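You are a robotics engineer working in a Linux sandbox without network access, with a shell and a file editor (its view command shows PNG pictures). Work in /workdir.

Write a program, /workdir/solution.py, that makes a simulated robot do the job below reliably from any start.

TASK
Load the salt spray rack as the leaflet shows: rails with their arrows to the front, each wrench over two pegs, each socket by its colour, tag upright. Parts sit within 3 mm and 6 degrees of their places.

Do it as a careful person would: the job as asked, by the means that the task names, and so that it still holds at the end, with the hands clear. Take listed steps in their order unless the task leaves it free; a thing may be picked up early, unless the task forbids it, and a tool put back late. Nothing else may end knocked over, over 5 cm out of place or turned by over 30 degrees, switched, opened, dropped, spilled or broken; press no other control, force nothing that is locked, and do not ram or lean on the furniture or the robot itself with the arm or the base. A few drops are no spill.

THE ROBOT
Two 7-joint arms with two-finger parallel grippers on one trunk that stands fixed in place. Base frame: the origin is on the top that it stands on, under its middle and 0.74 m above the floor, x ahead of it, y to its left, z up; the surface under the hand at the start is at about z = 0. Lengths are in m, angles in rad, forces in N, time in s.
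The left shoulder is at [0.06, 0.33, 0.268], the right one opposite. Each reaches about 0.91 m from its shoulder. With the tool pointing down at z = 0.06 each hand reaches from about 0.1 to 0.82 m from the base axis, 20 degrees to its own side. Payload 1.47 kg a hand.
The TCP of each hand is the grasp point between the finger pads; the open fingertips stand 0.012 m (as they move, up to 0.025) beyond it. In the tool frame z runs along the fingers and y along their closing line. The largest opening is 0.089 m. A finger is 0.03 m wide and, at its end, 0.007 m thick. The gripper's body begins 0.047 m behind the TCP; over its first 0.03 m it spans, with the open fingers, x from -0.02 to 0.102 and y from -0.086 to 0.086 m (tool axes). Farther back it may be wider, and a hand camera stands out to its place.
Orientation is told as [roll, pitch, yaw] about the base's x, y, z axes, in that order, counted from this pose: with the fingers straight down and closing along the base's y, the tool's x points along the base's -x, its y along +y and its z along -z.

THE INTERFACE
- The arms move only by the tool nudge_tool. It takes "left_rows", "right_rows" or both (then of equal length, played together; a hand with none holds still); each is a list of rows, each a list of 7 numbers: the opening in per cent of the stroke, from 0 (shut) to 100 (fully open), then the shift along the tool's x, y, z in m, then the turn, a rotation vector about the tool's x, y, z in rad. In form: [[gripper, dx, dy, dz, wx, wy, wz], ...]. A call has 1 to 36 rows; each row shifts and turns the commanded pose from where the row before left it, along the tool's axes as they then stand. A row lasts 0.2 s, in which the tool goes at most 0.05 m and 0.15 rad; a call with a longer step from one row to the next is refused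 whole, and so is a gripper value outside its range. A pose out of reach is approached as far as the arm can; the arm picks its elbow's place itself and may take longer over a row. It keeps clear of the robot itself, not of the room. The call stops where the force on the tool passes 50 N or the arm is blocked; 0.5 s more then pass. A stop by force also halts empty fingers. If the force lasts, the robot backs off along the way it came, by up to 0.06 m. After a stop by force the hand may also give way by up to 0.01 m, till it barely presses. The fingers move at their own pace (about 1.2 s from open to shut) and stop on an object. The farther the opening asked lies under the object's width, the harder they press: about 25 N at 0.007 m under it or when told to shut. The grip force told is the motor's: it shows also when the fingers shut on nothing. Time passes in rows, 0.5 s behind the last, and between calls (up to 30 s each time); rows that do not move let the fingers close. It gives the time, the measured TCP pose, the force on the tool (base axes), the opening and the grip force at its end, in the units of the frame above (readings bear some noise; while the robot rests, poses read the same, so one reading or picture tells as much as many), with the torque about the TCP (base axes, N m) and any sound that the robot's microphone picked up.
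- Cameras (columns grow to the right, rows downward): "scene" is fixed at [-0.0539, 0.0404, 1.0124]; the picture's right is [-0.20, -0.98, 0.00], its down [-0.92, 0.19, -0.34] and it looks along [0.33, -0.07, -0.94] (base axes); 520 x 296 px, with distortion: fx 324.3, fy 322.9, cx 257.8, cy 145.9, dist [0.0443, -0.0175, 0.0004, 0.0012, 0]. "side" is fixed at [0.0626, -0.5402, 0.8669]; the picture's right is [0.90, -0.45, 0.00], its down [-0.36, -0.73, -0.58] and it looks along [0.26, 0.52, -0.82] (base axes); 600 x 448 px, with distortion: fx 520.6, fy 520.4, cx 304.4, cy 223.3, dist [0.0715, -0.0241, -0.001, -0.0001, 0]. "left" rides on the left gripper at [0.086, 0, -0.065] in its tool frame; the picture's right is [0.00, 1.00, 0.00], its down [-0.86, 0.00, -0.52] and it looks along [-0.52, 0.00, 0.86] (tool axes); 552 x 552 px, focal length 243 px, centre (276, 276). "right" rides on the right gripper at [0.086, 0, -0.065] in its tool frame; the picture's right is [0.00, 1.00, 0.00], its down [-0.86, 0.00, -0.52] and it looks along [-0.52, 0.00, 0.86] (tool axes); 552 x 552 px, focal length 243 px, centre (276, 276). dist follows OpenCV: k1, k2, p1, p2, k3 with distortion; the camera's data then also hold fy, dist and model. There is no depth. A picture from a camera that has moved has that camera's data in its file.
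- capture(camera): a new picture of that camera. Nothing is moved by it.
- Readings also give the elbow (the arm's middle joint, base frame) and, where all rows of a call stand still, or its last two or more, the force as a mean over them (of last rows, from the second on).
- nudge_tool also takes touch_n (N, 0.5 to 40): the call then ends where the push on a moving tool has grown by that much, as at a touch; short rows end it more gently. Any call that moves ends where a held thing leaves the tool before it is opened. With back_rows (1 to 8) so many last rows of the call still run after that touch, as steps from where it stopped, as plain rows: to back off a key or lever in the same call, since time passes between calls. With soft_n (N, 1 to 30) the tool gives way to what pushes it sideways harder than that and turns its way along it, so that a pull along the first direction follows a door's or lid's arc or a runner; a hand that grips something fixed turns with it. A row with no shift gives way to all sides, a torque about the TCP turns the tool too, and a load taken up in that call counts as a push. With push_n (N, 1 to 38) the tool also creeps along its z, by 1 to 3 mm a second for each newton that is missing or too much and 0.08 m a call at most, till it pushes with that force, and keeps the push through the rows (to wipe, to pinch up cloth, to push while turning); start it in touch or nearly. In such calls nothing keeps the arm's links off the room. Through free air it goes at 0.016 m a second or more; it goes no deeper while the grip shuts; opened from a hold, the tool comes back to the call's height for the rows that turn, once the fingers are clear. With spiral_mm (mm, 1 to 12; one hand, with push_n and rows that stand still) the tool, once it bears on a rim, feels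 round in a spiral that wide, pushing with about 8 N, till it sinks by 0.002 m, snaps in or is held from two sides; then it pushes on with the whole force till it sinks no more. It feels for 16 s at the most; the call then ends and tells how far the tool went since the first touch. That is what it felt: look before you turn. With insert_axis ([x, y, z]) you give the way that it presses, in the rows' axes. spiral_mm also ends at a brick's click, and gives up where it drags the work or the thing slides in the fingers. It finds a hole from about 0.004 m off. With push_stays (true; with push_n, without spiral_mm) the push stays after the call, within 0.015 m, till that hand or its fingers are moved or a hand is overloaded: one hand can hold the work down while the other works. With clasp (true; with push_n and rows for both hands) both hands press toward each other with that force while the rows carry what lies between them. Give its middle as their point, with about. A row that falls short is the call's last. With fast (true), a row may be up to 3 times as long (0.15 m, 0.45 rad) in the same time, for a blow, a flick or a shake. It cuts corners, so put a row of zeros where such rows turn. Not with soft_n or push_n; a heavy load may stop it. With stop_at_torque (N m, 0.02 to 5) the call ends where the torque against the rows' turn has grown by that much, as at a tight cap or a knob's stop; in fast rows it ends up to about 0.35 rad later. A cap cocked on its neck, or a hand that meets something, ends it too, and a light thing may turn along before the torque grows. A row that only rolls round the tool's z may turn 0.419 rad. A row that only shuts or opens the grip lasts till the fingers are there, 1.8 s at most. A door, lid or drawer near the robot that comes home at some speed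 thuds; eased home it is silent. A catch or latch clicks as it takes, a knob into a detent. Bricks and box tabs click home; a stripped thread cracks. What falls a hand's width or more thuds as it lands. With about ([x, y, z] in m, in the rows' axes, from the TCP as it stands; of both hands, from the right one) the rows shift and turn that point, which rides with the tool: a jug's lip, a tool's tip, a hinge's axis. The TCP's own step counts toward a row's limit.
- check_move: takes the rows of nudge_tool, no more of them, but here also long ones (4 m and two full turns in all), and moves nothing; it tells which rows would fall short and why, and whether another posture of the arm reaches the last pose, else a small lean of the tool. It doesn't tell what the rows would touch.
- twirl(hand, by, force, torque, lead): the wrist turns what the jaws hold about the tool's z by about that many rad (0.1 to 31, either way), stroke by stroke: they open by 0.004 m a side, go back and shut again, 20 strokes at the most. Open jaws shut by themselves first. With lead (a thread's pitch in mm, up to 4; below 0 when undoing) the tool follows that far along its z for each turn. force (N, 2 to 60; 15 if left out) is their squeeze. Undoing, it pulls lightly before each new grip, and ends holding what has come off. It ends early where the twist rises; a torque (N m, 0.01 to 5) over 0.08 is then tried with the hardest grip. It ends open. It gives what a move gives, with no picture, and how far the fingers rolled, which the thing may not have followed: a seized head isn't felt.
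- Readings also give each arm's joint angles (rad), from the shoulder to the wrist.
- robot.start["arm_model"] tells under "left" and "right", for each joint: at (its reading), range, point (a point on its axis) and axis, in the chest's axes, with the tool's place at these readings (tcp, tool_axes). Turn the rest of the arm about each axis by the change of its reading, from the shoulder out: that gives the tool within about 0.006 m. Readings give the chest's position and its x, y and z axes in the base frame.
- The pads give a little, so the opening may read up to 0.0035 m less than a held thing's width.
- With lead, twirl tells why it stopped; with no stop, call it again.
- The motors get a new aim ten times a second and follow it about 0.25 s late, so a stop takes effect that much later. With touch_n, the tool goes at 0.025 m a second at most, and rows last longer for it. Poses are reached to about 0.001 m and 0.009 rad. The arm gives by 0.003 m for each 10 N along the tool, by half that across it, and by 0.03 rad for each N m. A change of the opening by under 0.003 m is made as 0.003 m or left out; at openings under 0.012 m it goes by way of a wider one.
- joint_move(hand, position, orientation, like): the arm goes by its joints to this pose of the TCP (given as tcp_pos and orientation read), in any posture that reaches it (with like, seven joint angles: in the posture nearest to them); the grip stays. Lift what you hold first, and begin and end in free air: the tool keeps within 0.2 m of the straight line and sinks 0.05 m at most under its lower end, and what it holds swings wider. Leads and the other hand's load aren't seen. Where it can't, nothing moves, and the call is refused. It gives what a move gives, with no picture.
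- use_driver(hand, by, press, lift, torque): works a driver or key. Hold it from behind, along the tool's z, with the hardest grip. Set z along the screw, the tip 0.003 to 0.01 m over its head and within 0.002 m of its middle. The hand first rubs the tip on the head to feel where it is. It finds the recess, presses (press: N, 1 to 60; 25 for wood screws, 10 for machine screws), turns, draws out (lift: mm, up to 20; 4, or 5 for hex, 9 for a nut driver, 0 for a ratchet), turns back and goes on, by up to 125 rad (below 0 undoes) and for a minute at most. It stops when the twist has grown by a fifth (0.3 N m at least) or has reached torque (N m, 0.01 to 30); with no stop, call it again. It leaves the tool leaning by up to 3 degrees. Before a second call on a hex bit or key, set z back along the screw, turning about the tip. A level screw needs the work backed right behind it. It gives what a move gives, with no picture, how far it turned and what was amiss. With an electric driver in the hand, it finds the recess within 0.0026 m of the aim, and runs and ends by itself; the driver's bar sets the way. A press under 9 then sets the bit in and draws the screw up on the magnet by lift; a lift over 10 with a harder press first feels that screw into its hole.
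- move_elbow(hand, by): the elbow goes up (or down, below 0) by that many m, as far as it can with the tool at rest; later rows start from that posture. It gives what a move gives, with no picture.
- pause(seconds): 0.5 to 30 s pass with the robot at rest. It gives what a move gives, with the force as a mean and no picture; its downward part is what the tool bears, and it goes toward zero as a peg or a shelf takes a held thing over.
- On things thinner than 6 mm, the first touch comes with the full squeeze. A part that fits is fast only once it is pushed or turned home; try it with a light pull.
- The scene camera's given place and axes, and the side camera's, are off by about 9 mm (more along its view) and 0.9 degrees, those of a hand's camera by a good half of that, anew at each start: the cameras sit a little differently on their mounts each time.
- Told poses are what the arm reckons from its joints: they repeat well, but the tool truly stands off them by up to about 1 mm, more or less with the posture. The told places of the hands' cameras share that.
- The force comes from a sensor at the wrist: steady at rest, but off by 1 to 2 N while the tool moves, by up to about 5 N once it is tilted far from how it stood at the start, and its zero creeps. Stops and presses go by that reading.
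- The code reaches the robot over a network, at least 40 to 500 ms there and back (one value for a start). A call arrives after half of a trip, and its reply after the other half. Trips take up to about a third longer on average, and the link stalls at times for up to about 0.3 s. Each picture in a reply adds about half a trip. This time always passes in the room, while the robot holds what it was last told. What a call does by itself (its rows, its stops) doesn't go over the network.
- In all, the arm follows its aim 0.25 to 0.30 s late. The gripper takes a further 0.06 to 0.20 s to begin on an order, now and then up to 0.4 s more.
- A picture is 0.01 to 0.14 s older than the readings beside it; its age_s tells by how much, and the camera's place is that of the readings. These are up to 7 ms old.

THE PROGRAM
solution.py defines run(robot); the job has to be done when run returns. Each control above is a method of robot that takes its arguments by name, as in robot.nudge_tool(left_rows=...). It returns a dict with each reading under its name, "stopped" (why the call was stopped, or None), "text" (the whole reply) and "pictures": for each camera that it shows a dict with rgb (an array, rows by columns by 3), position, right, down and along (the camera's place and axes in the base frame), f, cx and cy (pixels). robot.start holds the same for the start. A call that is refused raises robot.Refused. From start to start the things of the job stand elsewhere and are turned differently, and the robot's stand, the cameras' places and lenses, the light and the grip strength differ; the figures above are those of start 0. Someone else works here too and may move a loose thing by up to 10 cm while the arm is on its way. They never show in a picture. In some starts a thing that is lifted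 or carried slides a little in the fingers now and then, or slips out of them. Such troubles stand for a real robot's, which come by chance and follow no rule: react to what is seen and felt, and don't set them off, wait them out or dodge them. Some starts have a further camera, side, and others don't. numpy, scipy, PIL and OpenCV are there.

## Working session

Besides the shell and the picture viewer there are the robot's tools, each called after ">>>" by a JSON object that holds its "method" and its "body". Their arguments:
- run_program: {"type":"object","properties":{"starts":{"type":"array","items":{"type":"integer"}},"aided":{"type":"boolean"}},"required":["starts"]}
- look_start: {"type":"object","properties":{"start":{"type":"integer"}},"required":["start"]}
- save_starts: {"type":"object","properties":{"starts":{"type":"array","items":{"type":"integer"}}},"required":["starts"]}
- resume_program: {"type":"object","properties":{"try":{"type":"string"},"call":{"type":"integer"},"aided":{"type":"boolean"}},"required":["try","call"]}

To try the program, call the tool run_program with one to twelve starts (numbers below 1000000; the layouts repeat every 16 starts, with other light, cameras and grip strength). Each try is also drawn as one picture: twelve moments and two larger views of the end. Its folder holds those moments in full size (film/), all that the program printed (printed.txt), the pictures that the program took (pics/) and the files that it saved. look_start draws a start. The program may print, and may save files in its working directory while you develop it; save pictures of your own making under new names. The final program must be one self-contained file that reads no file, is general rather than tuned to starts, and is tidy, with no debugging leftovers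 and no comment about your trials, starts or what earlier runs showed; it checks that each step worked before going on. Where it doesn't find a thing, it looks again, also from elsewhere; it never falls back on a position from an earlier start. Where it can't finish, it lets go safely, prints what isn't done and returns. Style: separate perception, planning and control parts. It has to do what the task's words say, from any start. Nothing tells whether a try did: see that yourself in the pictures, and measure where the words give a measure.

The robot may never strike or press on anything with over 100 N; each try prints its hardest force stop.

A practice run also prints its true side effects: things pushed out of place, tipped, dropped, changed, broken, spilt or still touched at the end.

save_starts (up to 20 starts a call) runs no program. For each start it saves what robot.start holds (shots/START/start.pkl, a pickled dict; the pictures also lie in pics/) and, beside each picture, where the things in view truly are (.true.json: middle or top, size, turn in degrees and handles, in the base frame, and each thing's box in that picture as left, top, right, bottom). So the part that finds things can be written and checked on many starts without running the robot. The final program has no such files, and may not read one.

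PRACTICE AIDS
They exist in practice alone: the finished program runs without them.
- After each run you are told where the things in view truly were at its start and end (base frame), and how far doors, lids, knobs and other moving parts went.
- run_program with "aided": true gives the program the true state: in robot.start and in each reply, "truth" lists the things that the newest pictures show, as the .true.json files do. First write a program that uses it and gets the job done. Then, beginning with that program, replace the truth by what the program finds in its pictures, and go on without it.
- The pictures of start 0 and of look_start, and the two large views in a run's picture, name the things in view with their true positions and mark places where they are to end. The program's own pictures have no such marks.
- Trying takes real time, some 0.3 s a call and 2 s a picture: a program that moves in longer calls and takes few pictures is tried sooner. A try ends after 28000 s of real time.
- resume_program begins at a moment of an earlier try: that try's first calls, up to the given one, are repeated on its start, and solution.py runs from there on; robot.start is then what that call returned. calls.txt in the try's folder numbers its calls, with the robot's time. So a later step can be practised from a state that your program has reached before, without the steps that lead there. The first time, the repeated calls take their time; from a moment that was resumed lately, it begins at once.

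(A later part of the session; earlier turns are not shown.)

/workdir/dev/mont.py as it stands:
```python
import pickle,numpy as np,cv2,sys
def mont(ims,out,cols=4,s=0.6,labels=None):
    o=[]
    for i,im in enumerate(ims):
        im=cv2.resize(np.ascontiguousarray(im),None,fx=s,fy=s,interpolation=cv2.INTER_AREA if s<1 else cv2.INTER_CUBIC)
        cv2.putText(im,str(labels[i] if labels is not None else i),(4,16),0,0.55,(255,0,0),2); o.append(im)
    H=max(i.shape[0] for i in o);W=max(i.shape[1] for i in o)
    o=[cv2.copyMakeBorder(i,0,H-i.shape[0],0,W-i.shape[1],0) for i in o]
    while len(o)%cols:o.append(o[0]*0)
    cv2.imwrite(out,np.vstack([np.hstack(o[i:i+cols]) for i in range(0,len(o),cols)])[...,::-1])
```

View /workdir/v/a.png

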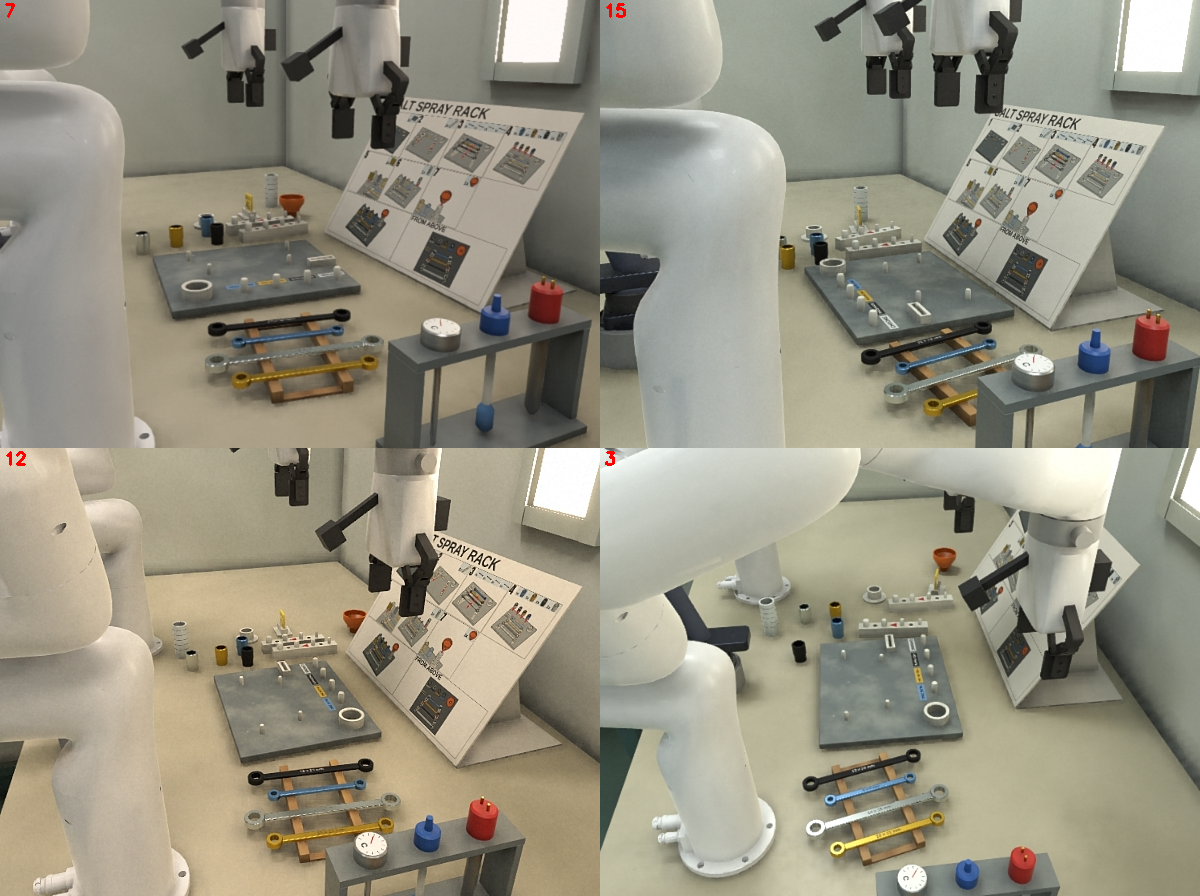

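>>> {"method": "run_program", "body": {"starts": [3]}}

```text
start 3: the program ran to its end; ended at 37 s after 43 calls; force stops 0; side effects: none; picture: runs/007_start3/film.png
truly, at the start (base frame, m): rack base middle [0.301, -0.053, 0.017], turned -91.0 degrees; peg rail middle [0.336, 0.12, 0.018], turned -95.0 degrees; peg rail middle [0.406, 0.211, 0.018], turned -89.0 degrees; silver ring wrench middle [0.266, -0.33, 0.017], turned 12.0 degrees; silver test socket middle [0.158, 0.189, 0.019], turned -107.0 degrees; black ring wrench middle [0.249, -0.252, 0.017], turned 12.0 degrees; black test socket middle [0.149, 0.057, 0.019], turned -82.0 degrees; gold ring wrench middle [0.275, -0.369, 0.017], turned 12.0 degrees; gold test socket middle [0.221, 0.189, 0.019], turned -107.0 degrees; blue ring wrench middle [0.257, -0.291, 0.017], turned 12.0 degrees; blue test socket middle [0.223, 0.128, 0.019], turned -112.0 degrees; collector tube middle [0.09, 0.157, 0.038], turned -93.0 degrees; fog funnel middle [0.489, 0.374, 0.023], turned 177.0 degrees; batch tag middle [0.451, 0.271, 0.029], turned -108.0 degrees; leaflet middle [0.615, 0.073, 0.133], turned -90.0 degrees; immersion heater middle [0.403, -0.5, 0.08], turned -90.0 degrees
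truly, at the end (base frame, m): rack base middle [0.301, -0.053, 0.017], turned -91.0 degrees; peg rail middle [0.336, 0.12, 0.018], turned -95.0 degrees; peg rail middle [0.406, 0.211, 0.018], turned -89.0 degrees; silver ring wrench middle [0.266, -0.33, 0.017], turned 12.0 degrees; silver test socket middle [0.158, 0.189, 0.019], turned -107.0 degrees; black ring wrench middle [0.249, -0.252, 0.017], turned 12.0 degrees; black test socket middle [0.149, 0.057, 0.019], turned -82.0 degrees; gold ring wrench middle [0.275, -0.369, 0.017], turned 12.0 degrees; gold test socket middle [0.221, 0.189, 0.019], turned -107.0 degrees; blue ring wrench middle [0.257, -0.291, 0.017], turned 12.0 degrees; blue test socket middle [0.223, 0.128, 0.019], turned -112.0 degrees; collector tube middle [0.09, 0.157, 0.038], turned -93.0 degrees; fog funnel middle [0.489, 0.374, 0.023], turned 177.0 degrees; batch tag middle [0.451, 0.271, 0.029], turned -108.0 degrees; stem thermometer middle [0.287, -0.5, 0.069], turned -90.0 degrees; immersion heater middle [0.403, -0.5, 0.08], turned -90.0 degrees
 row 4 (row 4: joint 2, 4 at its end (1 is at the shoulder); short by 0.087 m and 0.0 rad; no clear posture reaches the last pose from here)', 'left hand would fall short': 'row 4 (row 4: joint 2, 4 at its end (1 is at the shoulder); short by 0.087 m and 0.0 rad; no clear posture reaches the last pose from here)', 'pictures': {}}
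check [0.3, 0.0, 0.1] {'stopped': None, 'text': 'left hand would fall short: row 15, 16, 17, 18, 19, 20 (row 15: joint 7 at its end (1 is at the shoulder); short by 0.001 m and 0.087 rad; another posture of the arm reaches the last pose)', 'left hand would fall short': 'row 15, 16, 17, 18, 19, 20 (row 15: joint 7 at its end (1 is at the shoulder); short by 0.001 m and 0.087 rad; another posture of the arm reaches the last pose)', 'pictures': {}}
check [0.3, -0.5, 0.1] {'stopped': None, 'text': 'left hand would fall short: row 5, 6 (row 5: the arm would meet the other arm; short by 0.078 m and 0.0 rad; no clear posture reaches the last pose from here)', 'left hand would fall short': 'row 5, 6 (row 5: the arm would meet the other arm; short by 0.078 m and 0.0 rad; no clear posture reaches the last pose from here)', 'pictures': {}}
check [0.08, 0.0, 0.05] {'stopped': None, 'text': "left hand would fall short: row 3 (row 3: the arm would meet the robot's body; short by 0.037 m and 0.0 rad; no clear posture reaches the last pose from here; it does with the tool turned by [-0.524, 0.0, 0.0] rad about the base axes)", 'left hand would fall short': "row 3 (row 3: the arm would meet the robot's body; short by 0.037 m and 0.0 rad; no clear posture reaches the last pose from here; it does with the tool turned by [-0.524, 0.0, 0.0] rad about the base axes)", 'pictures': {}}
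time_s: 36.8
left_tcp_pos: [0.3002, 0.05, 0.2002]
left_orientation: [0.003, -0.002, -2.8]
left_wrist_force: [-0.1, -0.2, 0.4]
left_wrist_torque: [0.02, -0.02, 0.0]
left_finger_gap: 0.0888
left_grip_force: 0.0
left_joint angles: [-0.176, -0.541, 0.935, 2.417, 0.483, 1.115, 0.801]
left_elbow: [-0.0551, 0.2669, 0.5349]
right_tcp_pos: [0.3497, -0.4205, 0.2994]
right_orientation: [-0.002, -0.002, 0.0]
right_wrist_force: [0.2, -0.1, 0.1]
right_wrist_torque: [0.02, 0.02, 0.0]
right_finger_gap: 0.0888
right_grip_force: 0.1
right_joint angles: [0.869, -0.974, -0.75, 2.33, -0.602, 1.621, -2.791]
right_elbow: [-0.0552, -0.5219, 0.4652]
chest position: [0.0002, -0.0001, 0.268]
chest axes: [[1.0, 0.0, 0.0], [0.0, 1.0, 0.0], [0.0, 0.0, 1.0]]
refused it found no way there; nothing moved
```

```bash
cd /workdir; head -44 runs/007_start3/printed.txt | cut -c1-900
```

```text
right go [ 0.35 -0.42  0.3 ] err [-0.7 -0.7 -0.5] [ 0.11 -0.29 -0.11] None t 1.6 [] F [0.1, -0.2, 0.1]
left go [0.3  0.   0.12] err [-0.7 -0.4  0.3] [ 0.   -0.11  0.  ] None t 3.5 [] F [0.0, 0.4, -0.3]
{'stopped': None, 'time_s': 3.5, 'left_tcp_pos': [0.2993, -0.0004, 0.1203], 'left_orientation': [0.0, -0.002, 0.0], 'left_wrist_force': [0.0, 0.4, -0.3], 'left_wrist_torque': [-0.06, 0.01, 0.01], 'left_finger_gap': 0.0888, 'left_grip_force': 0.0, 'left_joint angles': [0.656, -0.044, 0.286, 2.428, 0.016, 0.754, -2.21], 'left_elbow': [0.081, 0.2948, 0.5631], 'right_tcp_pos': [0.3496, -0.4202, 0.2993], 'right_orientation': [-0.002, -0.002, 0.0], 'right_wrist_force': [0.3, -0.1, 0.2], 'right_wrist_torque': [0.02, 0.03, -0.01], 'right_finger_gap': 0.0888, 'right_grip_force': 0.1, 'right_joint angles': [0.869, -0.974, -0.749, 2.33, -0.602, 1.621, -2.791], 'right_elbow': [-0.0552, -0.5219, 0.4652], "left joints allow a turn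 about the tool's z of": [0.698, -5.236], 'chest position': [0.0002, -0.0001, 0.268], 'chest axes': [[1.0, 0.0, 0.0], [0.0, 1.0, 0.0], [0.0, 0.0, 1.0]], 'pictures': {}}
pause 4.5 [0.2996, -0.0002, 0.1206] [-0.002, -0.002, 0.0] [0.656, -0.045, 0.286, 2.428, 0.019, 0.754, -2.213] [0.4, 0.3, -0.4] None
pause 5.6 [0.2996, -0.0002, 0.1205] [-0.002, -0.002, 0.0] [0.656, -0.045, 0.286, 2.428, 0.019, 0.754, -2.213] [0.4, 0.2, -0.4] None
zero 6.5 [0.2996, -0.0002, 0.1205] [-0.002, -0.002, 0.0] [0.656, -0.045, 0.286, 2.428, 0.019, 0.754, -2.213] [0.4, 0.2, -0.2] None
zero 7.3 [0.2996, -0.0002, 0.1205] [-0.002, -0.002, 0.0] [0.656, -0.045, 0.286, 2.428, 0.019, 0.754, -2.213] [0.5, 0.2, -0.3] None
zero 8.1 [0.2996, -0.0002, 0.1205] [-0.002, -0.002, 0.0] [0.656, -0.045, 0.286, 2.428, 0.019, 0.754, -2.213] [0.4, 0.2, -0.3] None
y+0.3 9.0 [0.2996, -0.0002, 0.1205] [-0.002, -0.002, 0.0] [0.656, -0.045, 0.286, 2.428, 0.019, 0.754, -2.213] [0.4, 0.2, -0.3] None
y+0.3 9.8 [0.2996, -0.0002, 0.1205] [-0.002, -0.002, 0.0] [0.656, -0.045, 0.286, 2.428, 0.019, 0.754, -2.213] [0.5, 0.2, -0.3] None
y+0.3 10.6 [0.2996, -0.0002, 0.1205] [-0.002, -0.002, 0.0] [0.656, -0.045, 0.286, 2.428, 0.019, 0.754, -2.213] [0.5, 0.2, -0.3] None
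y+0.3 11.5 [0.3, 0.0015, 0.1203] [-0.002, -0.002, 0.0] [0.654, -0.049, 0.284, 2.433, 0.021, 0.752, -2.217] [0.4, 0.1, -0.1] None
y+0.3 12.3 [0.3, 0.0014, 0.1203] [-0.002, -0.002, 0.0] [0.656, -0.049, 0.284, 2.433, 0.019, 0.752, -2.217] [0.3, 0.1, 0.0] None
y-0.3 13.1 [0.2999, 0.0014, 0.1203] [-0.002, -0.002, 0.0] [0.656, -0.049, 0.284, 2.433, 0.019, 0.752, -2.217] [0.4, 0.2, -0.1] None
y-0.3 14.0 [0.2999, 0.0014, 0.1203] [-0.002, -0.002, 0.0] [0.656, -0.049, 0.284, 2.433, 0.019, 0.752, -2.217] [0.4, 0.1, 0.0] None
y-0.3 14.8 [0.3007, 0.0007, 0.1203] [-0.002, -0.002, 0.0] [0.654, -0.045, 0.284, 2.428, 0.019, 0.754, -2.215] [0.4, 0.2, 0.0] None
y-0.3 15.7 [0.2999, -0.0004, 0.1201] [-0.002, -0.002, 0.0] [0.656, -0.044, 0.286, 2.428, 0.017, 0.754, -2.213] [0.1, -0.1, 0.2] None
y-0.3 16.5 [0.2999, -0.0003, 0.1201] [-0.002, -0.002, 0.0] [0.656, -0.044, 0.286, 2.428, 0.019, 0.754, -2.213] [0.1, -0.1, 0.2] None
wz+.002 17.3 [0.3, -0.0003, 0.1201] [-0.002, -0.002, 0.0] [0.656, -0.044, 0.286, 2.428, 0.019, 0.754, -2.213] [0.1, 0.0, 0.3] None
wz+.002 18.1 [0.3, -0.0003, 0.1201] [-0.002, -0.002, 0.0] [0.656, -0.044, 0.286, 2.428, 0.019, 0.754, -2.213] [0.1, 0.0, 0.2] None
wz+.002 19.0 [0.3, -0.0003, 0.1201] [-0.002, -0.001, -0.009] [0.656, -0.044, 0.286, 2.428, 0.019, 0.754, -2.222] [0.2, 0.0, 0.1] None
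wz+.002 19.8 [0.3, -0.0003, 0.1201] [-0.002, -0.001, -0.009] [0.656, -0.044, 0.286, 2.428, 0.019, 0.754, -2.222] [0.1, -0.1, 0.1] None
wz-.002 20.7 [0.3, -0.0003, 0.1201] [-0.002, -0.001, -0.009] [0.656, -0.044, 0.286, 2.428, 0.019, 0.754, -2.222] [0.2, 0.0, 0.2] None
wz-.002 21.5 [0.3, -0.0003, 0.1201] [-0.002, -0.001, -0.009] [0.656, -0.044, 0.286, 2.428, 0.019, 0.754, -2.222] [0.2, -0.1, 0.1] None
wz-.002 22.3 [0.3, -0.0003, 0.1201] [-0.002, -0.002, 0.0] [0.656, -0.044, 0.286, 2.428, 0.019, 0.752, -2.213] [0.3, 0.0, 0.1] None
wz-.002 23.2 [0.3, -0.0003, 0.12] [-0.002, -0.002, 0.0] [0.656, -0.044, 0.286, 2.428, 0.019, 0.752, -2.213] [0.2, 0.0, 0.0] None
x+40 24.0 [0.2597, 0.0007, 0.1199] [-0.002, -0.003, 0.001] [0.698, -0.12, 0.328, 2.508, 0.056, 0.745, -2.155] [0.2, -0.1, -0.5] None
pause 25.1 [0.2602, 0.0003, 0.1202] [-0.002, -0.002, 0.0] [0.698, -0.119, 0.328, 2.506, 0.056, 0.747, -2.159] [0.3, -0.1, -0.1] None
[0.1735 0.     0.1851] [-8.0e-04  1.0e+00 -1.3e-03] [ 5.183e-01 -7.000e-04 -8.553e-01] dict_keys(['stopped', 'text', 'taken', 'pictures'])
x-40 26.1 [0.3006, 0.0, 0.121] [-0.004, 0.0, 0.001] [0.653, -0.044, 0.286, 2.426, 0.021, 0.756, -2.215] [0.1, 0.1, 0.1] None
pause 27.1 [0.2999, -0.0001, 0.1205] [-0.002, -0.002, 0.0] [0.654, -0.045, 0.288, 2.428, 0.019, 0.754, -2.213] [0.2, 0.1, 0.1] None
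x+40 28.0 [0.2597, 0.0006, 0.1196] [-0.002, -0.003, 0.0] [0.696, -0.12, 0.332, 2.508, 0.056, 0.744, -2.157] [0.1, -0.2, -0.2] None
pause 29.0 [0.2605, 0.0004, 0.12] [-0.002, -0.002, 0.0] [0.695, -0.119, 0.33, 2.506, 0.056, 0.745, -2.159] [0.3, -0.3, -0.2] None
[0.1736 0.0002 0.1849] [-7.0e-04  1.0e+00 -1.3e-03] [ 5.183e-01 -7.000e-04 -8.552e-01] dict_keys(['stopped', 'text', 'taken', 'pictures'])
x-40 30.0 [0.3004, -0.0006, 0.1204] [-0.002, 0.0, 0.0] [0.651, -0.042, 0.29, 2.424, 0.019, 0.756, -2.215] [0.1, -0.3, 0.0] None
pause 31.1 [0.2999, -0.0004, 0.1202] [-0.002, -0.002, 0.0] [0.653, -0.044, 0.29, 2.428, 0.019, 0.752, -2.213] [0.0, 0.1, 0.2] None
check [0.3, 0.1, 0.1] {'stopped': None, 'text': 'every row is in reach', 'every row is in reach': '', 'pictures': {}}
check [0.176, 0.334, 0.04] {'stopped': None, 'text': 'left hand would fall short: row 4 (row 4: joint 2, 4 at its end (1 is at the shoulder); short by 0.087 m and 0.0 rad; no clear posture reaches the last pose from here)', 'left hand would fall short': 'row 4 (row 4: joint 2, 4 at its end (1 is at the shoulder); short by 0.087 m and 0.0 rad; no clear posture reaches the last pose from here)', 'pictures': {}}
check [0.3, 0.0, 0.1] {'stopped': None, 'text': 'left hand would fall short: row 15, 16, 17, 18, 19, 20 (row 15: joint 7 at its end (1 is at the shoulder); short by 0.001 m and 0.087 rad; another posture of the arm reaches the last pose)', 'left hand would fall short': 'row 15, 16, 17, 18, 19, 20 (row 15: joint 7 at its end (1 is at the shoulder); short by 0.001 m and 0.087 rad; another posture of the arm reaches the last pose)', 'pictures': {}}
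check [0.3, -0.5, 0.1] {'stopped': None, 'text': 'left hand would fall short: row 5, 6 (row 5: the arm would meet the other arm; short by 0.078 m and 0.0 rad; no clear posture reaches the last pose from here)', 'left hand would fall short': 'row 5, 6 (row 5: the arm would meet the other arm; short by 0.078 m and 0.0 rad; no clear posture reaches the last pose from here)', 'pictures': {}}
check [0.08, 0.0, 0.05] {'stopped': None, 'text': "left hand would fall short: row 3 (row 3: the arm would meet the robot's body; short by 0.037 m and 0.0 rad; no clear posture reaches the last pose from here; it does with the tool turned by [-0.524, 0.0, 0.0] rad about the base axes)", 'left hand would fall short': "row 3 (row 3: the arm would meet the robot's body; short by 0.037 m and 0.0 rad; no clear posture reaches the last pose from here; it does with the tool turned by [-0.524, 0.0, 0.0] rad about the base axes)", 'pictures': {}}
time_s: 36.8
left_tcp_pos: [0.3002, 0.05, 0.2002]
left_orientation: [0.003, -0.002, -2.8]
```

```bash
cd /workdir; cat > dev/ortho.py <<'E'
import numpy as np,cv2
def ortho(p,c,yaw,h,size,res=0.00025,grid=0.01):
    W=int(size[0]/res);H=int(size[1]/res)
    u,v=np.meshgrid((np.arange(W)-W/2)*res,-(np.arange(H)-H/2)*res)
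    cs,sn=np.cos(yaw),np.sin(yaw)
    X=np.stack([c[0]+cs*u-sn*v,c[1]+sn*u+cs*v,u*0+h],-1)-p['position']
    z=X@p['along'];mx=(p['f']*(X@p['right'])/z+p['cx']-.5).astype('f4');my=(p['f']*(X@p['down'])/z+p['cy']-.5).astype('f4')
    im=cv2.remap(p['rgb'],mx,my,cv2.INTER_CUBIC)
    if grid:
        for k in range(-30,31):
            x=int(W/2+k*grid/res);y=int(H/2-k*grid/res)
            cv2.line(im,(x,0),(x,14 if k%5==0 else 6),(255,0,0));cv2.line(im,(0,y),(14 if k%5==0 else 6,y),(255,0,0))
    return im
E
python3 -c "
import sys;sys.path.insert(0,'dev')
from mont import *
from ortho import *
P=pickle.load(open('runs/006_start3/P.pkl','rb'))
a=ortho(P[0],(0.301,-0.053),np.radians(-91),0.012,(0.32,0.28),0.0004)
b=ortho(P[21],(0.406,0.211),np.radians(-89),0.020,(0.06,0.16),0.0002)
c=ortho(P[24],(0.406,0.211),np.radians(-89),0.020,(0.06,0.16),0.0002)
a=cv2.copyMakeBorder(a,0,100,0,0,0)
cv2.imwrite('v/a.png',np.hstack([a,b,c])[...,::-1])
"
```

```text
(no output)
```

View /workdir/v/a.png

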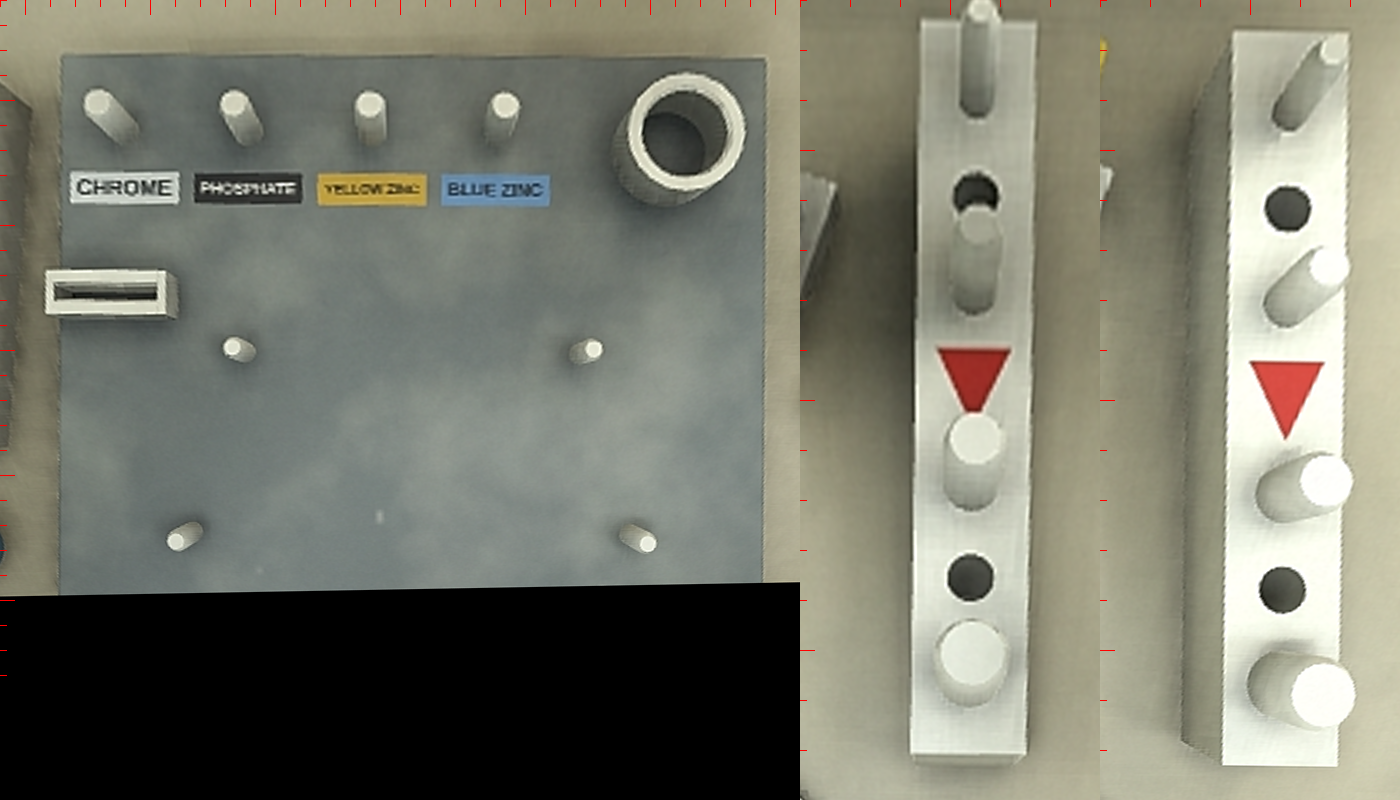

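```bash
mkdir -p /workdir/src; cd /workdir; cat > src/00_head.py <<'E'
"""Loads the salt spray rack as its leaflet shows.

The file has four parts: geometry (poses and the shapes of the things), perception (finding
those shapes in the hand cameras' pictures), planning (grasps and arm postures) and control
(the moves, each one checked before the next).
"""
import itertools
from dataclasses import dataclass, field

import cv2
import numpy as np
from scipy.spatial.transform import Rotation

MM = 1e-3
DEG = np.pi / 180
E
cat > src/10_geom.py <<'E'


# ======================================================================================
# Geometry: poses (4 x 4 matrices) and shapes
# ======================================================================================

def turn(rotvec):
    return cv2.Rodrigues(np.asarray(rotvec, float))[0]


def rotvec(rotation):
    return Rotation.from_matrix(rotation[:3, :3]).as_rotvec()


def pose(position=(0, 0, 0), rotation=None):
    matrix = np.eye(4)
    matrix[:3, 3] = position
    if rotation is not None:
        matrix[:3, :3] = rotation[:3, :3]
    return matrix


def flat_pose(x, y, z=0.0, yaw=0.0):
    return pose((x, y, z), turn((0, 0, yaw)))


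def inverse(matrix):
    return pose(-matrix[:3, :3].T @ matrix[:3, 3], matrix[:3, :3].T)


def apply(matrix, points):
    return np.asarray(points) @ matrix[:3, :3].T + matrix[:3, 3]


def shifted(matrix, shift):
    return pose(matrix[:3, 3] + shift, matrix)


def raised(matrix, height):
    return shifted(matrix, (0, 0, height))


def unit(vectors):
    vectors = np.asarray(vectors, float)
    return vectors / (np.linalg.norm(vectors, axis=-1, keepdims=True) + 1e-12)


def wrap(angle):
    return (angle + np.pi) % (2 * np.pi) - np.pi


def yaw_of(matrix):
    return np.arctan2(matrix[1, 0], matrix[0, 0])


def angle_between(a, b):
    return np.arccos(np.clip(unit(a) @ unit(b), -1, 1))


def distance(a, b):
    return np.linalg.norm(a[:3, 3] - b[:3, 3])


class Shape:
    """A rigid thing: convex solids that hide and block, and the edges that a camera sees on it.

    It is built from measures in mm and kept in m. Round solids stand along the shape's z.
    """
    SIDES = 16

    def __init__(self, spacing=2.5):
        self.spacing = spacing
        self.points, self.tangents = np.zeros((0, 3)), np.zeros((0, 3))
        self.flanks = np.zeros((0, 6))      # x, y, z, radius, slope, side: outlines of round solids
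        self.planes = np.zeros((0, self.SIDES + 2, 4))
        self.spheres = np.zeros((0, 4))
        self.corners = []

    def steps(self, length, least=1):
        count = max(least, int(round(length / self.spacing)))
        return (np.arange(count) + 0.5) / count

    def edge(self, points, tangents):
        self.points = np.vstack([self.points, points * MM])
        self.tangents = np.vstack([self.tangents, np.broadcast_to(unit(tangents), points.shape)])

    def line(self, a, b):
        a, b = np.array(a, float), np.array(b, float)
        self.edge(a + self.steps(np.linalg.norm(b - a))[:, None] * (b - a), b - a)

    def outline(self, corners):
        for a, b in zip(corners, np.roll(corners, -1, axis=0)):
            self.line(a, b)

    def rectangle(self, x, y, z, width, depth):
        corners = np.array([(x + i * width / 2, y + j * depth / 2, z)
                            for i, j in ((-1, -1), (1, -1), (1, 1), (-1, 1))])
        self.outline(corners)
        return corners

    def circle(self, x, y, z, radius):
        angle = 2 * np.pi * self.steps(2 * np.pi * radius, 12)
        cos, sin = np.cos(angle), np.sin(angle)
        self.edge(np.c_[x + radius * cos, y + radius * sin, z + 0 * cos], np.c_[-sin, cos, 0 * cos])

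    def solid(self, foot, top):
        """Adds the convex solid between two level, counter-clockwise polygons."""
        foot, top = np.array(foot) * MM, np.array(top) * MM
        normals = unit(np.cross(np.roll(foot, -1, axis=0) - foot, top - foot))
        planes = np.tile([0, 0, 1, -top[0, 2]], (self.SIDES + 2, 1))
        planes[0] = 0, 0, -1, foot[0, 2]
        planes[2:2 + len(foot)] = np.c_[normals, -(normals * foot).sum(1)]
        corners = np.vstack([foot, top])
        middle = corners.mean(0)
        self.planes = np.concatenate([self.planes, planes[None]])
        self.spheres = np.vstack([self.spheres, [*middle, np.linalg.norm(corners - middle, axis=1).max()]])
        self.corners.append(corners)

    def box(self, x, y, z0, z1, width, depth):
        foot, top = self.rectangle(x, y, z0, width, depth), self.rectangle(x, y, z1, width, depth)
        for a, b in zip(foot, top):
            self.line(a, b)
        self.solid(foot, top)

    def lathe(self, x, y, profile, rims=(0, -1)):
        """Adds a round body from its (z, radius) profile; rims are the corners that show as edges."""
        angle = 2 * np.pi * np.arange(self.SIDES) / self.SIDES
        rings = [np.c_[x + r * np.cos(angle), y + r * np.sin(angle), z + 0 * angle] for z, r in profile]
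        for index in rims:
            self.circle(x, y, *profile[index])
        for (z0, r0), (z1, r1), foot, top in zip(profile, profile[1:], rings, rings[1:]):
            self.solid(foot, top)
            for t, side in itertools.product(self.steps(np.hypot(z1 - z0, r1 - r0)), (-1, 1)):
                place = np.array([x, y, z0 + t * (z1 - z0), r0 + t * (r1 - r0)]) * MM
                self.flanks = np.vstack([self.flanks, [*place, (r1 - r0) / (z1 - z0), side]])

    def edges_from(self, eye):
        """Edge points and their directions for an eye in the shape's frame, hidden ones included."""
        x, y, z, radius, slope, side = self.flanks.T
        reach = (radius + slope * (eye[2] - z)) / (np.hypot(eye[0] - x, eye[1] - y) + 1e-9)
        angle = np.arctan2(eye[1] - y, eye[0] - x) + side * np.arccos(np.clip(reach, -1, 1))
        cos, sin = np.cos(angle), np.sin(angle)
        points = np.vstack([self.points, np.c_[x + radius * cos, y + radius * sin, z]])
        tangents = np.vstack([self.tangents, unit(np.c_[slope * cos, slope * sin, 1 + 0 * cos])])
        return points, tangents, np.r_[np.ones(len(self.points), bool), np.abs(reach) < 1]

    def hides(self, points, eye, margin=-0.25 * MM):
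        """Which points the solids, grown by the margin, hide from the eye (all in the shape's frame)."""
        rays = eye - points
        offsets = self.spheres[None, :, :3] - points[:, None]
        along = np.clip(np.einsum('psk,pk->ps', offsets, rays) / (rays ** 2).sum(1)[:, None], 0, 1)
        miss = np.linalg.norm(offsets - along[..., None] * rays[:, None], axis=2)
        point, solid = np.nonzero(miss < self.spheres[:, 3] + 2 * max(margin, 0))
        planes = self.planes[solid]
        near = np.einsum('nfk,nk->nf', planes[..., :3], points[point]) + planes[..., 3] - margin
        far = planes[..., :3] @ eye + planes[..., 3] - margin
        crossing = near / np.where(near == far, 1e-12, near - far)
        enter = np.where(near > 0, np.where(far > 0, 2.0, crossing), 0.0).max(1)
        leave = np.where((far > 0) & (near <= 0), crossing, 1.0).min(1)
        hidden = np.zeros(len(points), bool)
        hidden[point[enter < leave]] = True
        return hidden

    def clearance(self, points):
        """How far each point (in the shape's frame) lies outside the solids, at the least."""
        depths = points @ self.planes[..., :3].reshape(-1, 3).T + self.planes[..., 3].ravel()
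        return depths.reshape(len(points), *self.planes.shape[:2]).max(2).min(1)
E
cat > dev/meas.py <<'E'
import sys,pickle; sys.path.insert(0,'/workdir/dev')
exec(open('/workdir/src/00_head.py').read()); exec(open('/workdir/src/10_geom.py').read())
from scipy.optimize import least_squares
from mont import mont
class DShape(Shape):
    def __init__(s,cache,spacing=2.0):
        super().__init__(spacing); s.cache=cache; s.k=0
    def steps(s,length,least=1):
        if s.k>=len(s.cache): s.cache.append(Shape.steps(s,length,least))
        s.k+=1; return s.cache[s.k-1]
def campose(p):
    R=np.c_[p['right'],p['down'],p['along']]; u,_,v=np.linalg.svd(R)
    return pose(p['position'],u@v)
def proj(p,C,X):
    Y=apply(inverse(C),X); return Y[:,:2]/Y[:,2:]*p['f']+[p['cx']-.5,p['cy']-.5]
def search(img,uv,n,R,thr=2.5):
    s=np.arange(-R-1,R+1.01,0.5); t=np.c_[-n[:,1],n[:,0]]
    prof=0
    for o in (-1,0,1):
        q=(uv[:,None]+s[None,:,None]*n[:,None]+o*t[:,None]).astype('f4')
        prof=prof+cv2.remap(img,q[...,0],q[...,1],cv2.INTER_CUBIC)/3
    g=np.linalg.norm(prof[:,2:]-prof[:,:-2],axis=2)/3**.5; s=s[1:-1]
    a,b,c=g[:,:-2],g[:,1:-1],g[:,2:]
    pk=(b>a)&(b>=c)&(b>thr)
    off=s[1:-1]+0.25*(a-c)/np.where(pk,a-2*b+c,-1)
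    sc=np.where(pk,np.sqrt(b)*np.exp(-off**2/(2*(R/1.5)**2)),0)
    k=sc.argmax(1); i=np.arange(len(uv))
    return off[i,k],sc[i,k]>0,b[i,k]
def p6(v): return pose(np.array(v[:3])*MM,turn(np.array(v[3:])*DEG))
def solve(P,objs,par,free,Rs,prior={},verbose=True,rowmax=322,pervew=None):
    """objs: list of (builder(par,shape), posefn(par,viewindex), view indices)"""
    caches=[[] for _ in objs]
    for p in P:
        if 'img' not in p: p['img']=cv2.GaussianBlur(p['rgb'].astype('f4'),(0,0),0.6); p['C']=campose(p)
    def build(par):
        out=[]
        for (b,_,_),c in zip(objs,caches):
            s=DShape(c); b(par,s); out.append(s)
        return out
    def cam(par,i):
        C=P[i]['C']@p6([par[P[i]['side'][0]+'c%d'%k] for k in range(6)])
        if 'v%d_0'%i in par: C=shifted(C,np.array([par['v%d_%d'%(i,k)] for k in range(3)])*MM)
        return C
    for R in Rs:
        S=build(par); M=[]
        for j,(s,(b,pf,vs)) in enumerate(zip(S,objs)):
            for i in vs:
                T=pf(par,i);C=cam(par,i);eye=apply(inverse(T),C[:3,3])
                X,t,ok=s.edges_from(eye); ok&=~s.hides(X,eye)
                W=apply(T,X)
                for j2,(s2,(_,pf2,_)) in enumerate(zip(S,objs)):
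                    if j2!=j:
                        Ti=inverse(pf2(par,i)); ok&=~s2.hides(apply(Ti,W),apply(Ti,C[:3,3]),0.0003)
                ok&=apply(inverse(C),W)[:,2]>0.02
                uv=proj(P[i],C,W); d=unit(proj(P[i],C,apply(T,X+1e-4*t))-uv); n=np.c_[d[:,1],-d[:,0]]
                ok&=(uv[:,0]>6)&(uv[:,0]<545)&(uv[:,1]>6)&(uv[:,1]<rowmax)
                idx=np.nonzero(ok)[0]
                if len(idx)<5: continue
                off,good,mag=search(P[i]['img'],uv[idx],n[idx],R)
                M.append((j,i,idx[good],n[idx][good],(uv[idx]+off[:,None]*n[idx])[good],np.minimum(1,mag[good]/10),idx))
        last={}
        def res(x):
            q=dict(par); q.update(zip(free,x))
            key=tuple(v for k,v in q.items() if k[0].isupper())
            if last.get('k')!=key: last['k']=key; last['S']=build(q)
            S=last['S']; out=[]
            for j,i,idx,n,tg,w,_ in M:
                T=objs[j][1](q,i);C=cam(q,i)
                X=S[j].edges_from(apply(inverse(T),C[:3,3]))[0][idx]
                out.append(w*((proj(P[i],C,apply(T,X))-tg)*n).sum(1))
            return np.concatenate(out)
        x=np.array([par[k] for k in free],float)
        pm=np.array([prior.get(k,(par[k],3))[0] for k in free]); ps=np.array([prior.get(k,(0,3))[1] for k in free])
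        r0=res(x); J=np.array([(res(x+1e-3*e)-r0)/1e-3 for e in np.eye(len(x))]).T
        dx=np.zeros(len(x))
        for it in range(12):
            r=r0+J@dx; w=1/(1+(r/(R/5))**2)
            H=J.T@(J*w[:,None])+np.diag(1/ps**2)
            dx-=np.linalg.solve(H,J.T@(w*r)+(x+dx-pm)/ps**2)
        par.update(zip(free,x+dx))
        if verbose: print('R',R,'n',len(r0),'med',np.median(abs(r0+J@dx)).round(3))
    sd=np.sqrt(np.diag(np.linalg.inv(H)))*.5
    if verbose: print(' '.join('%s=%.2f(%.2f)'%(k,par[k],e) for k,e in zip(free,sd) if k[0]!='v'))
    def draw(i,z=3,box=None):
        S=build(par)
        im=cv2.resize(P[i]['rgb'],None,fx=z,fy=z,interpolation=cv2.INTER_CUBIC); U=[]
        for j,ii,_,_,_,_,idx in M:
            if ii!=i: continue
            T=objs[j][1](par,i);C=cam(par,i)
            uv=(proj(P[i],C,apply(T,S[j].edges_from(apply(inverse(T),C[:3,3]))[0][idx]))+.5)*z-.5; U.append(uv)
            for u in uv: cv2.circle(im,(int(u[0]*16),int(u[1]*16)),14,(255,0,255),-1,cv2.LINE_AA,4)
        if box is None:
            U=np.vstack(U); a=np.maximum(U.min(0)-20,0).astype(int); b=(U.max(0)+20).astype(int)
        else: a=np.array(box[:2])*z; b=np.array(box[2:])*z
        return im[a[1]:b[1],a[0]:b[0]]
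    return draw
E
cat > dev/m_base.py <<'E'
from meas import *
P=pickle.load(open('/workdir/runs/006_start3/P.pkl','rb'))
par=dict(bx=301,by=-53,ba=-91,H=12,PX=-113,PP=48.5,PY=87.5,PR=5.3,PH=30,PH2=27,PR2=4,LX=-113,LP=48.5,LY=65,LW=43,LD=12.6,RX=101.5,RY=80,RO=21,RI=16.5,RH=30,SX=-114,SY=23,SW=44,SD=16,SH=26,SW2=38,SD2=6,AX=66,AY=1,BX=86,BY=-71,QR=4,QH=26,QH2=23,QR2=3,X0=0,W=276,D=232)
for k in range(6): par['lc%d'%k]=0;par['rc%d'%k]=0
def base(q,s):
    H=q['H']; s.box(0,0,0,H,q['W'],q['D'])
    for i in range(4):
        s.lathe(q['PX']+i*q['PP'],q['PY'],[(H,q['PR']),(q['PH2'],q['PR']),(q['PH'],q['PR2'])])
        s.rectangle(q['LX']+i*q['LP'],q['LY'],H,q['LW'],q['LD'])
    s.lathe(q['RX'],q['RY'],[(H,q['RO']),(q['RH'],q['RO'])]); s.circle(q['RX'],q['RY'],q['RH'],q['RI'])
    s.box(q['SX'],q['SY'],H,q['SH'],q['SW'],q['SD']); s.rectangle(q['SX'],q['SY'],q['SH'],q['SW2'],q['SD2'])
    for sg in (-1,1):
        for x,y in ((q['AX'],q['AY']),(q['BX'],q['BY'])):
            s.lathe(q['X0']+sg*x,y,[(H,q['QR']),(q['QH2'],q['QR']),(q['QH'],q['QR2'])])
V=[0,1,2,3,11,12,13,14,15,16,17,18,19,20,30,33,35,36]
objs=[(base,lambda q,i:flat_pose(q['bx']*MM,q['by']*MM,0,q['ba']*DEG),V)]
if __name__=='__main__':
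    pf=['bx','by','ba']+['lc%d'%k for k in range(6)]
    solve(P,objs,par,pf,[12,10,8,6])
    sh=[k for k in par if k[0].isupper() and k not in 'WD']
    pr={}
    vv=[]
    for i in V:
        for k in range(3): n='v%d_%d'%(i,k); par[n]=0; pr[n]=(0,0.15); vv.append(n)
    solve(P,objs,par,sh+pf,[8,6,5,4,3],verbose=False)
    d=solve(P,objs,par,sh+pf+vv,[3,2,2,1.5],pr)
    for i in V: print(i,np.round([par['v%d_%d'%(i,k)] for k in range(3)],2),end=' ')
    pickle.dump(par,open('/workdir/dev/par_base.pkl','wb'))
    mont([d(13,3,(60,40,420,330)),d(15,3,(150,40,510,330))],'/workdir/v/a.png',2,0.75)
E
cd dev; time python3 m_base.py
```

```text
R 12 n 11382 med 1.664
R 10 n 11222 med 1.016
R 8 n 11185 med 0.904
R 6 n 11158 med 0.841
bx=300.55(0.01) by=-53.49(0.01) ba=-90.91(0.00) lc0=4.45(0.02) lc1=-1.08(0.02) lc2=4.61(0.01) lc3=0.14(0.01) lc4=0.01(0.01) lc5=-0.23(0.00)
R 3 n 11063 med 0.167
R 2 n 10984 med 0.146
R 2 n 10981 med 0.146
R 1.5 n 10889 med 0.144
H=10.99(0.05) PX=-112.51(0.03) PP=48.21(0.02) PY=85.45(0.03) PR=5.53(0.01) PH=31.52(0.07) PH2=29.26(0.21) PR2=4.37(0.02) LX=-112.60(0.04) LP=48.32(0.02) LY=63.59(0.02) LW=42.32(0.04) LD=12.12(0.02) RX=101.21(0.06) RY=77.66(0.06) RO=18.43(0.03) RI=18.48(0.04) RH=27.46(0.10) SX=-113.41(0.03) SY=20.14(0.02) SW=43.90(0.05) SD=16.18(0.03) SH=23.37(0.06) SW2=38.12(0.08) SD2=7.29(0.04) AX=65.25(0.02) AY=-0.46(0.02) BX=85.28(0.03) BY=-70.68(0.03) QR=4.01(0.01) QH=27.60(0.06) QH2=25.47(0.21) QR2=2.86(0.02) X0=-0.06(0.03) bx=301.08(0.03) by=-53.38(0.03) ba=-90.96(0.01) lc0=4.06(0.04) lc1=-1.85(0.05) lc2=5.94(0.05) lc3=0.05(0.01) lc4=0.10(0.01) lc5=-0.31(0.01)
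0 [0.05 0.28 0.03] 1 [0.05 0.39 0.12] 2 [0.2  0.02 0.1 ] 3 [-0.04 -0.36  0.19] 11 [-0.03 -0.05  0.31] 12 [-0.33  0.01  0.03] 13 [ 0.18 -0.08 -0.05] 14 [-0.11 -0.32 -0.23] 15 [ 0.13 -0.41 -0.14] 16 [ 0.2  -0.05  0.01] 17 [ 0.1   0.09 -0.  ] 18 [-0.23  0.04 -0.12] 19 [-0.05  0.11 -0.05] 20 [-0.01 -0.01  0.03] 30 [-0.01  0.23 -0.1 ] 33 [-0.02  0.   -0.01] 35 [-0.15  0.04 -0.14] 36 [0.06 0.06 0.01] 
real	0m7.439s
user	0m8.266s
sys	0m0.437s
```

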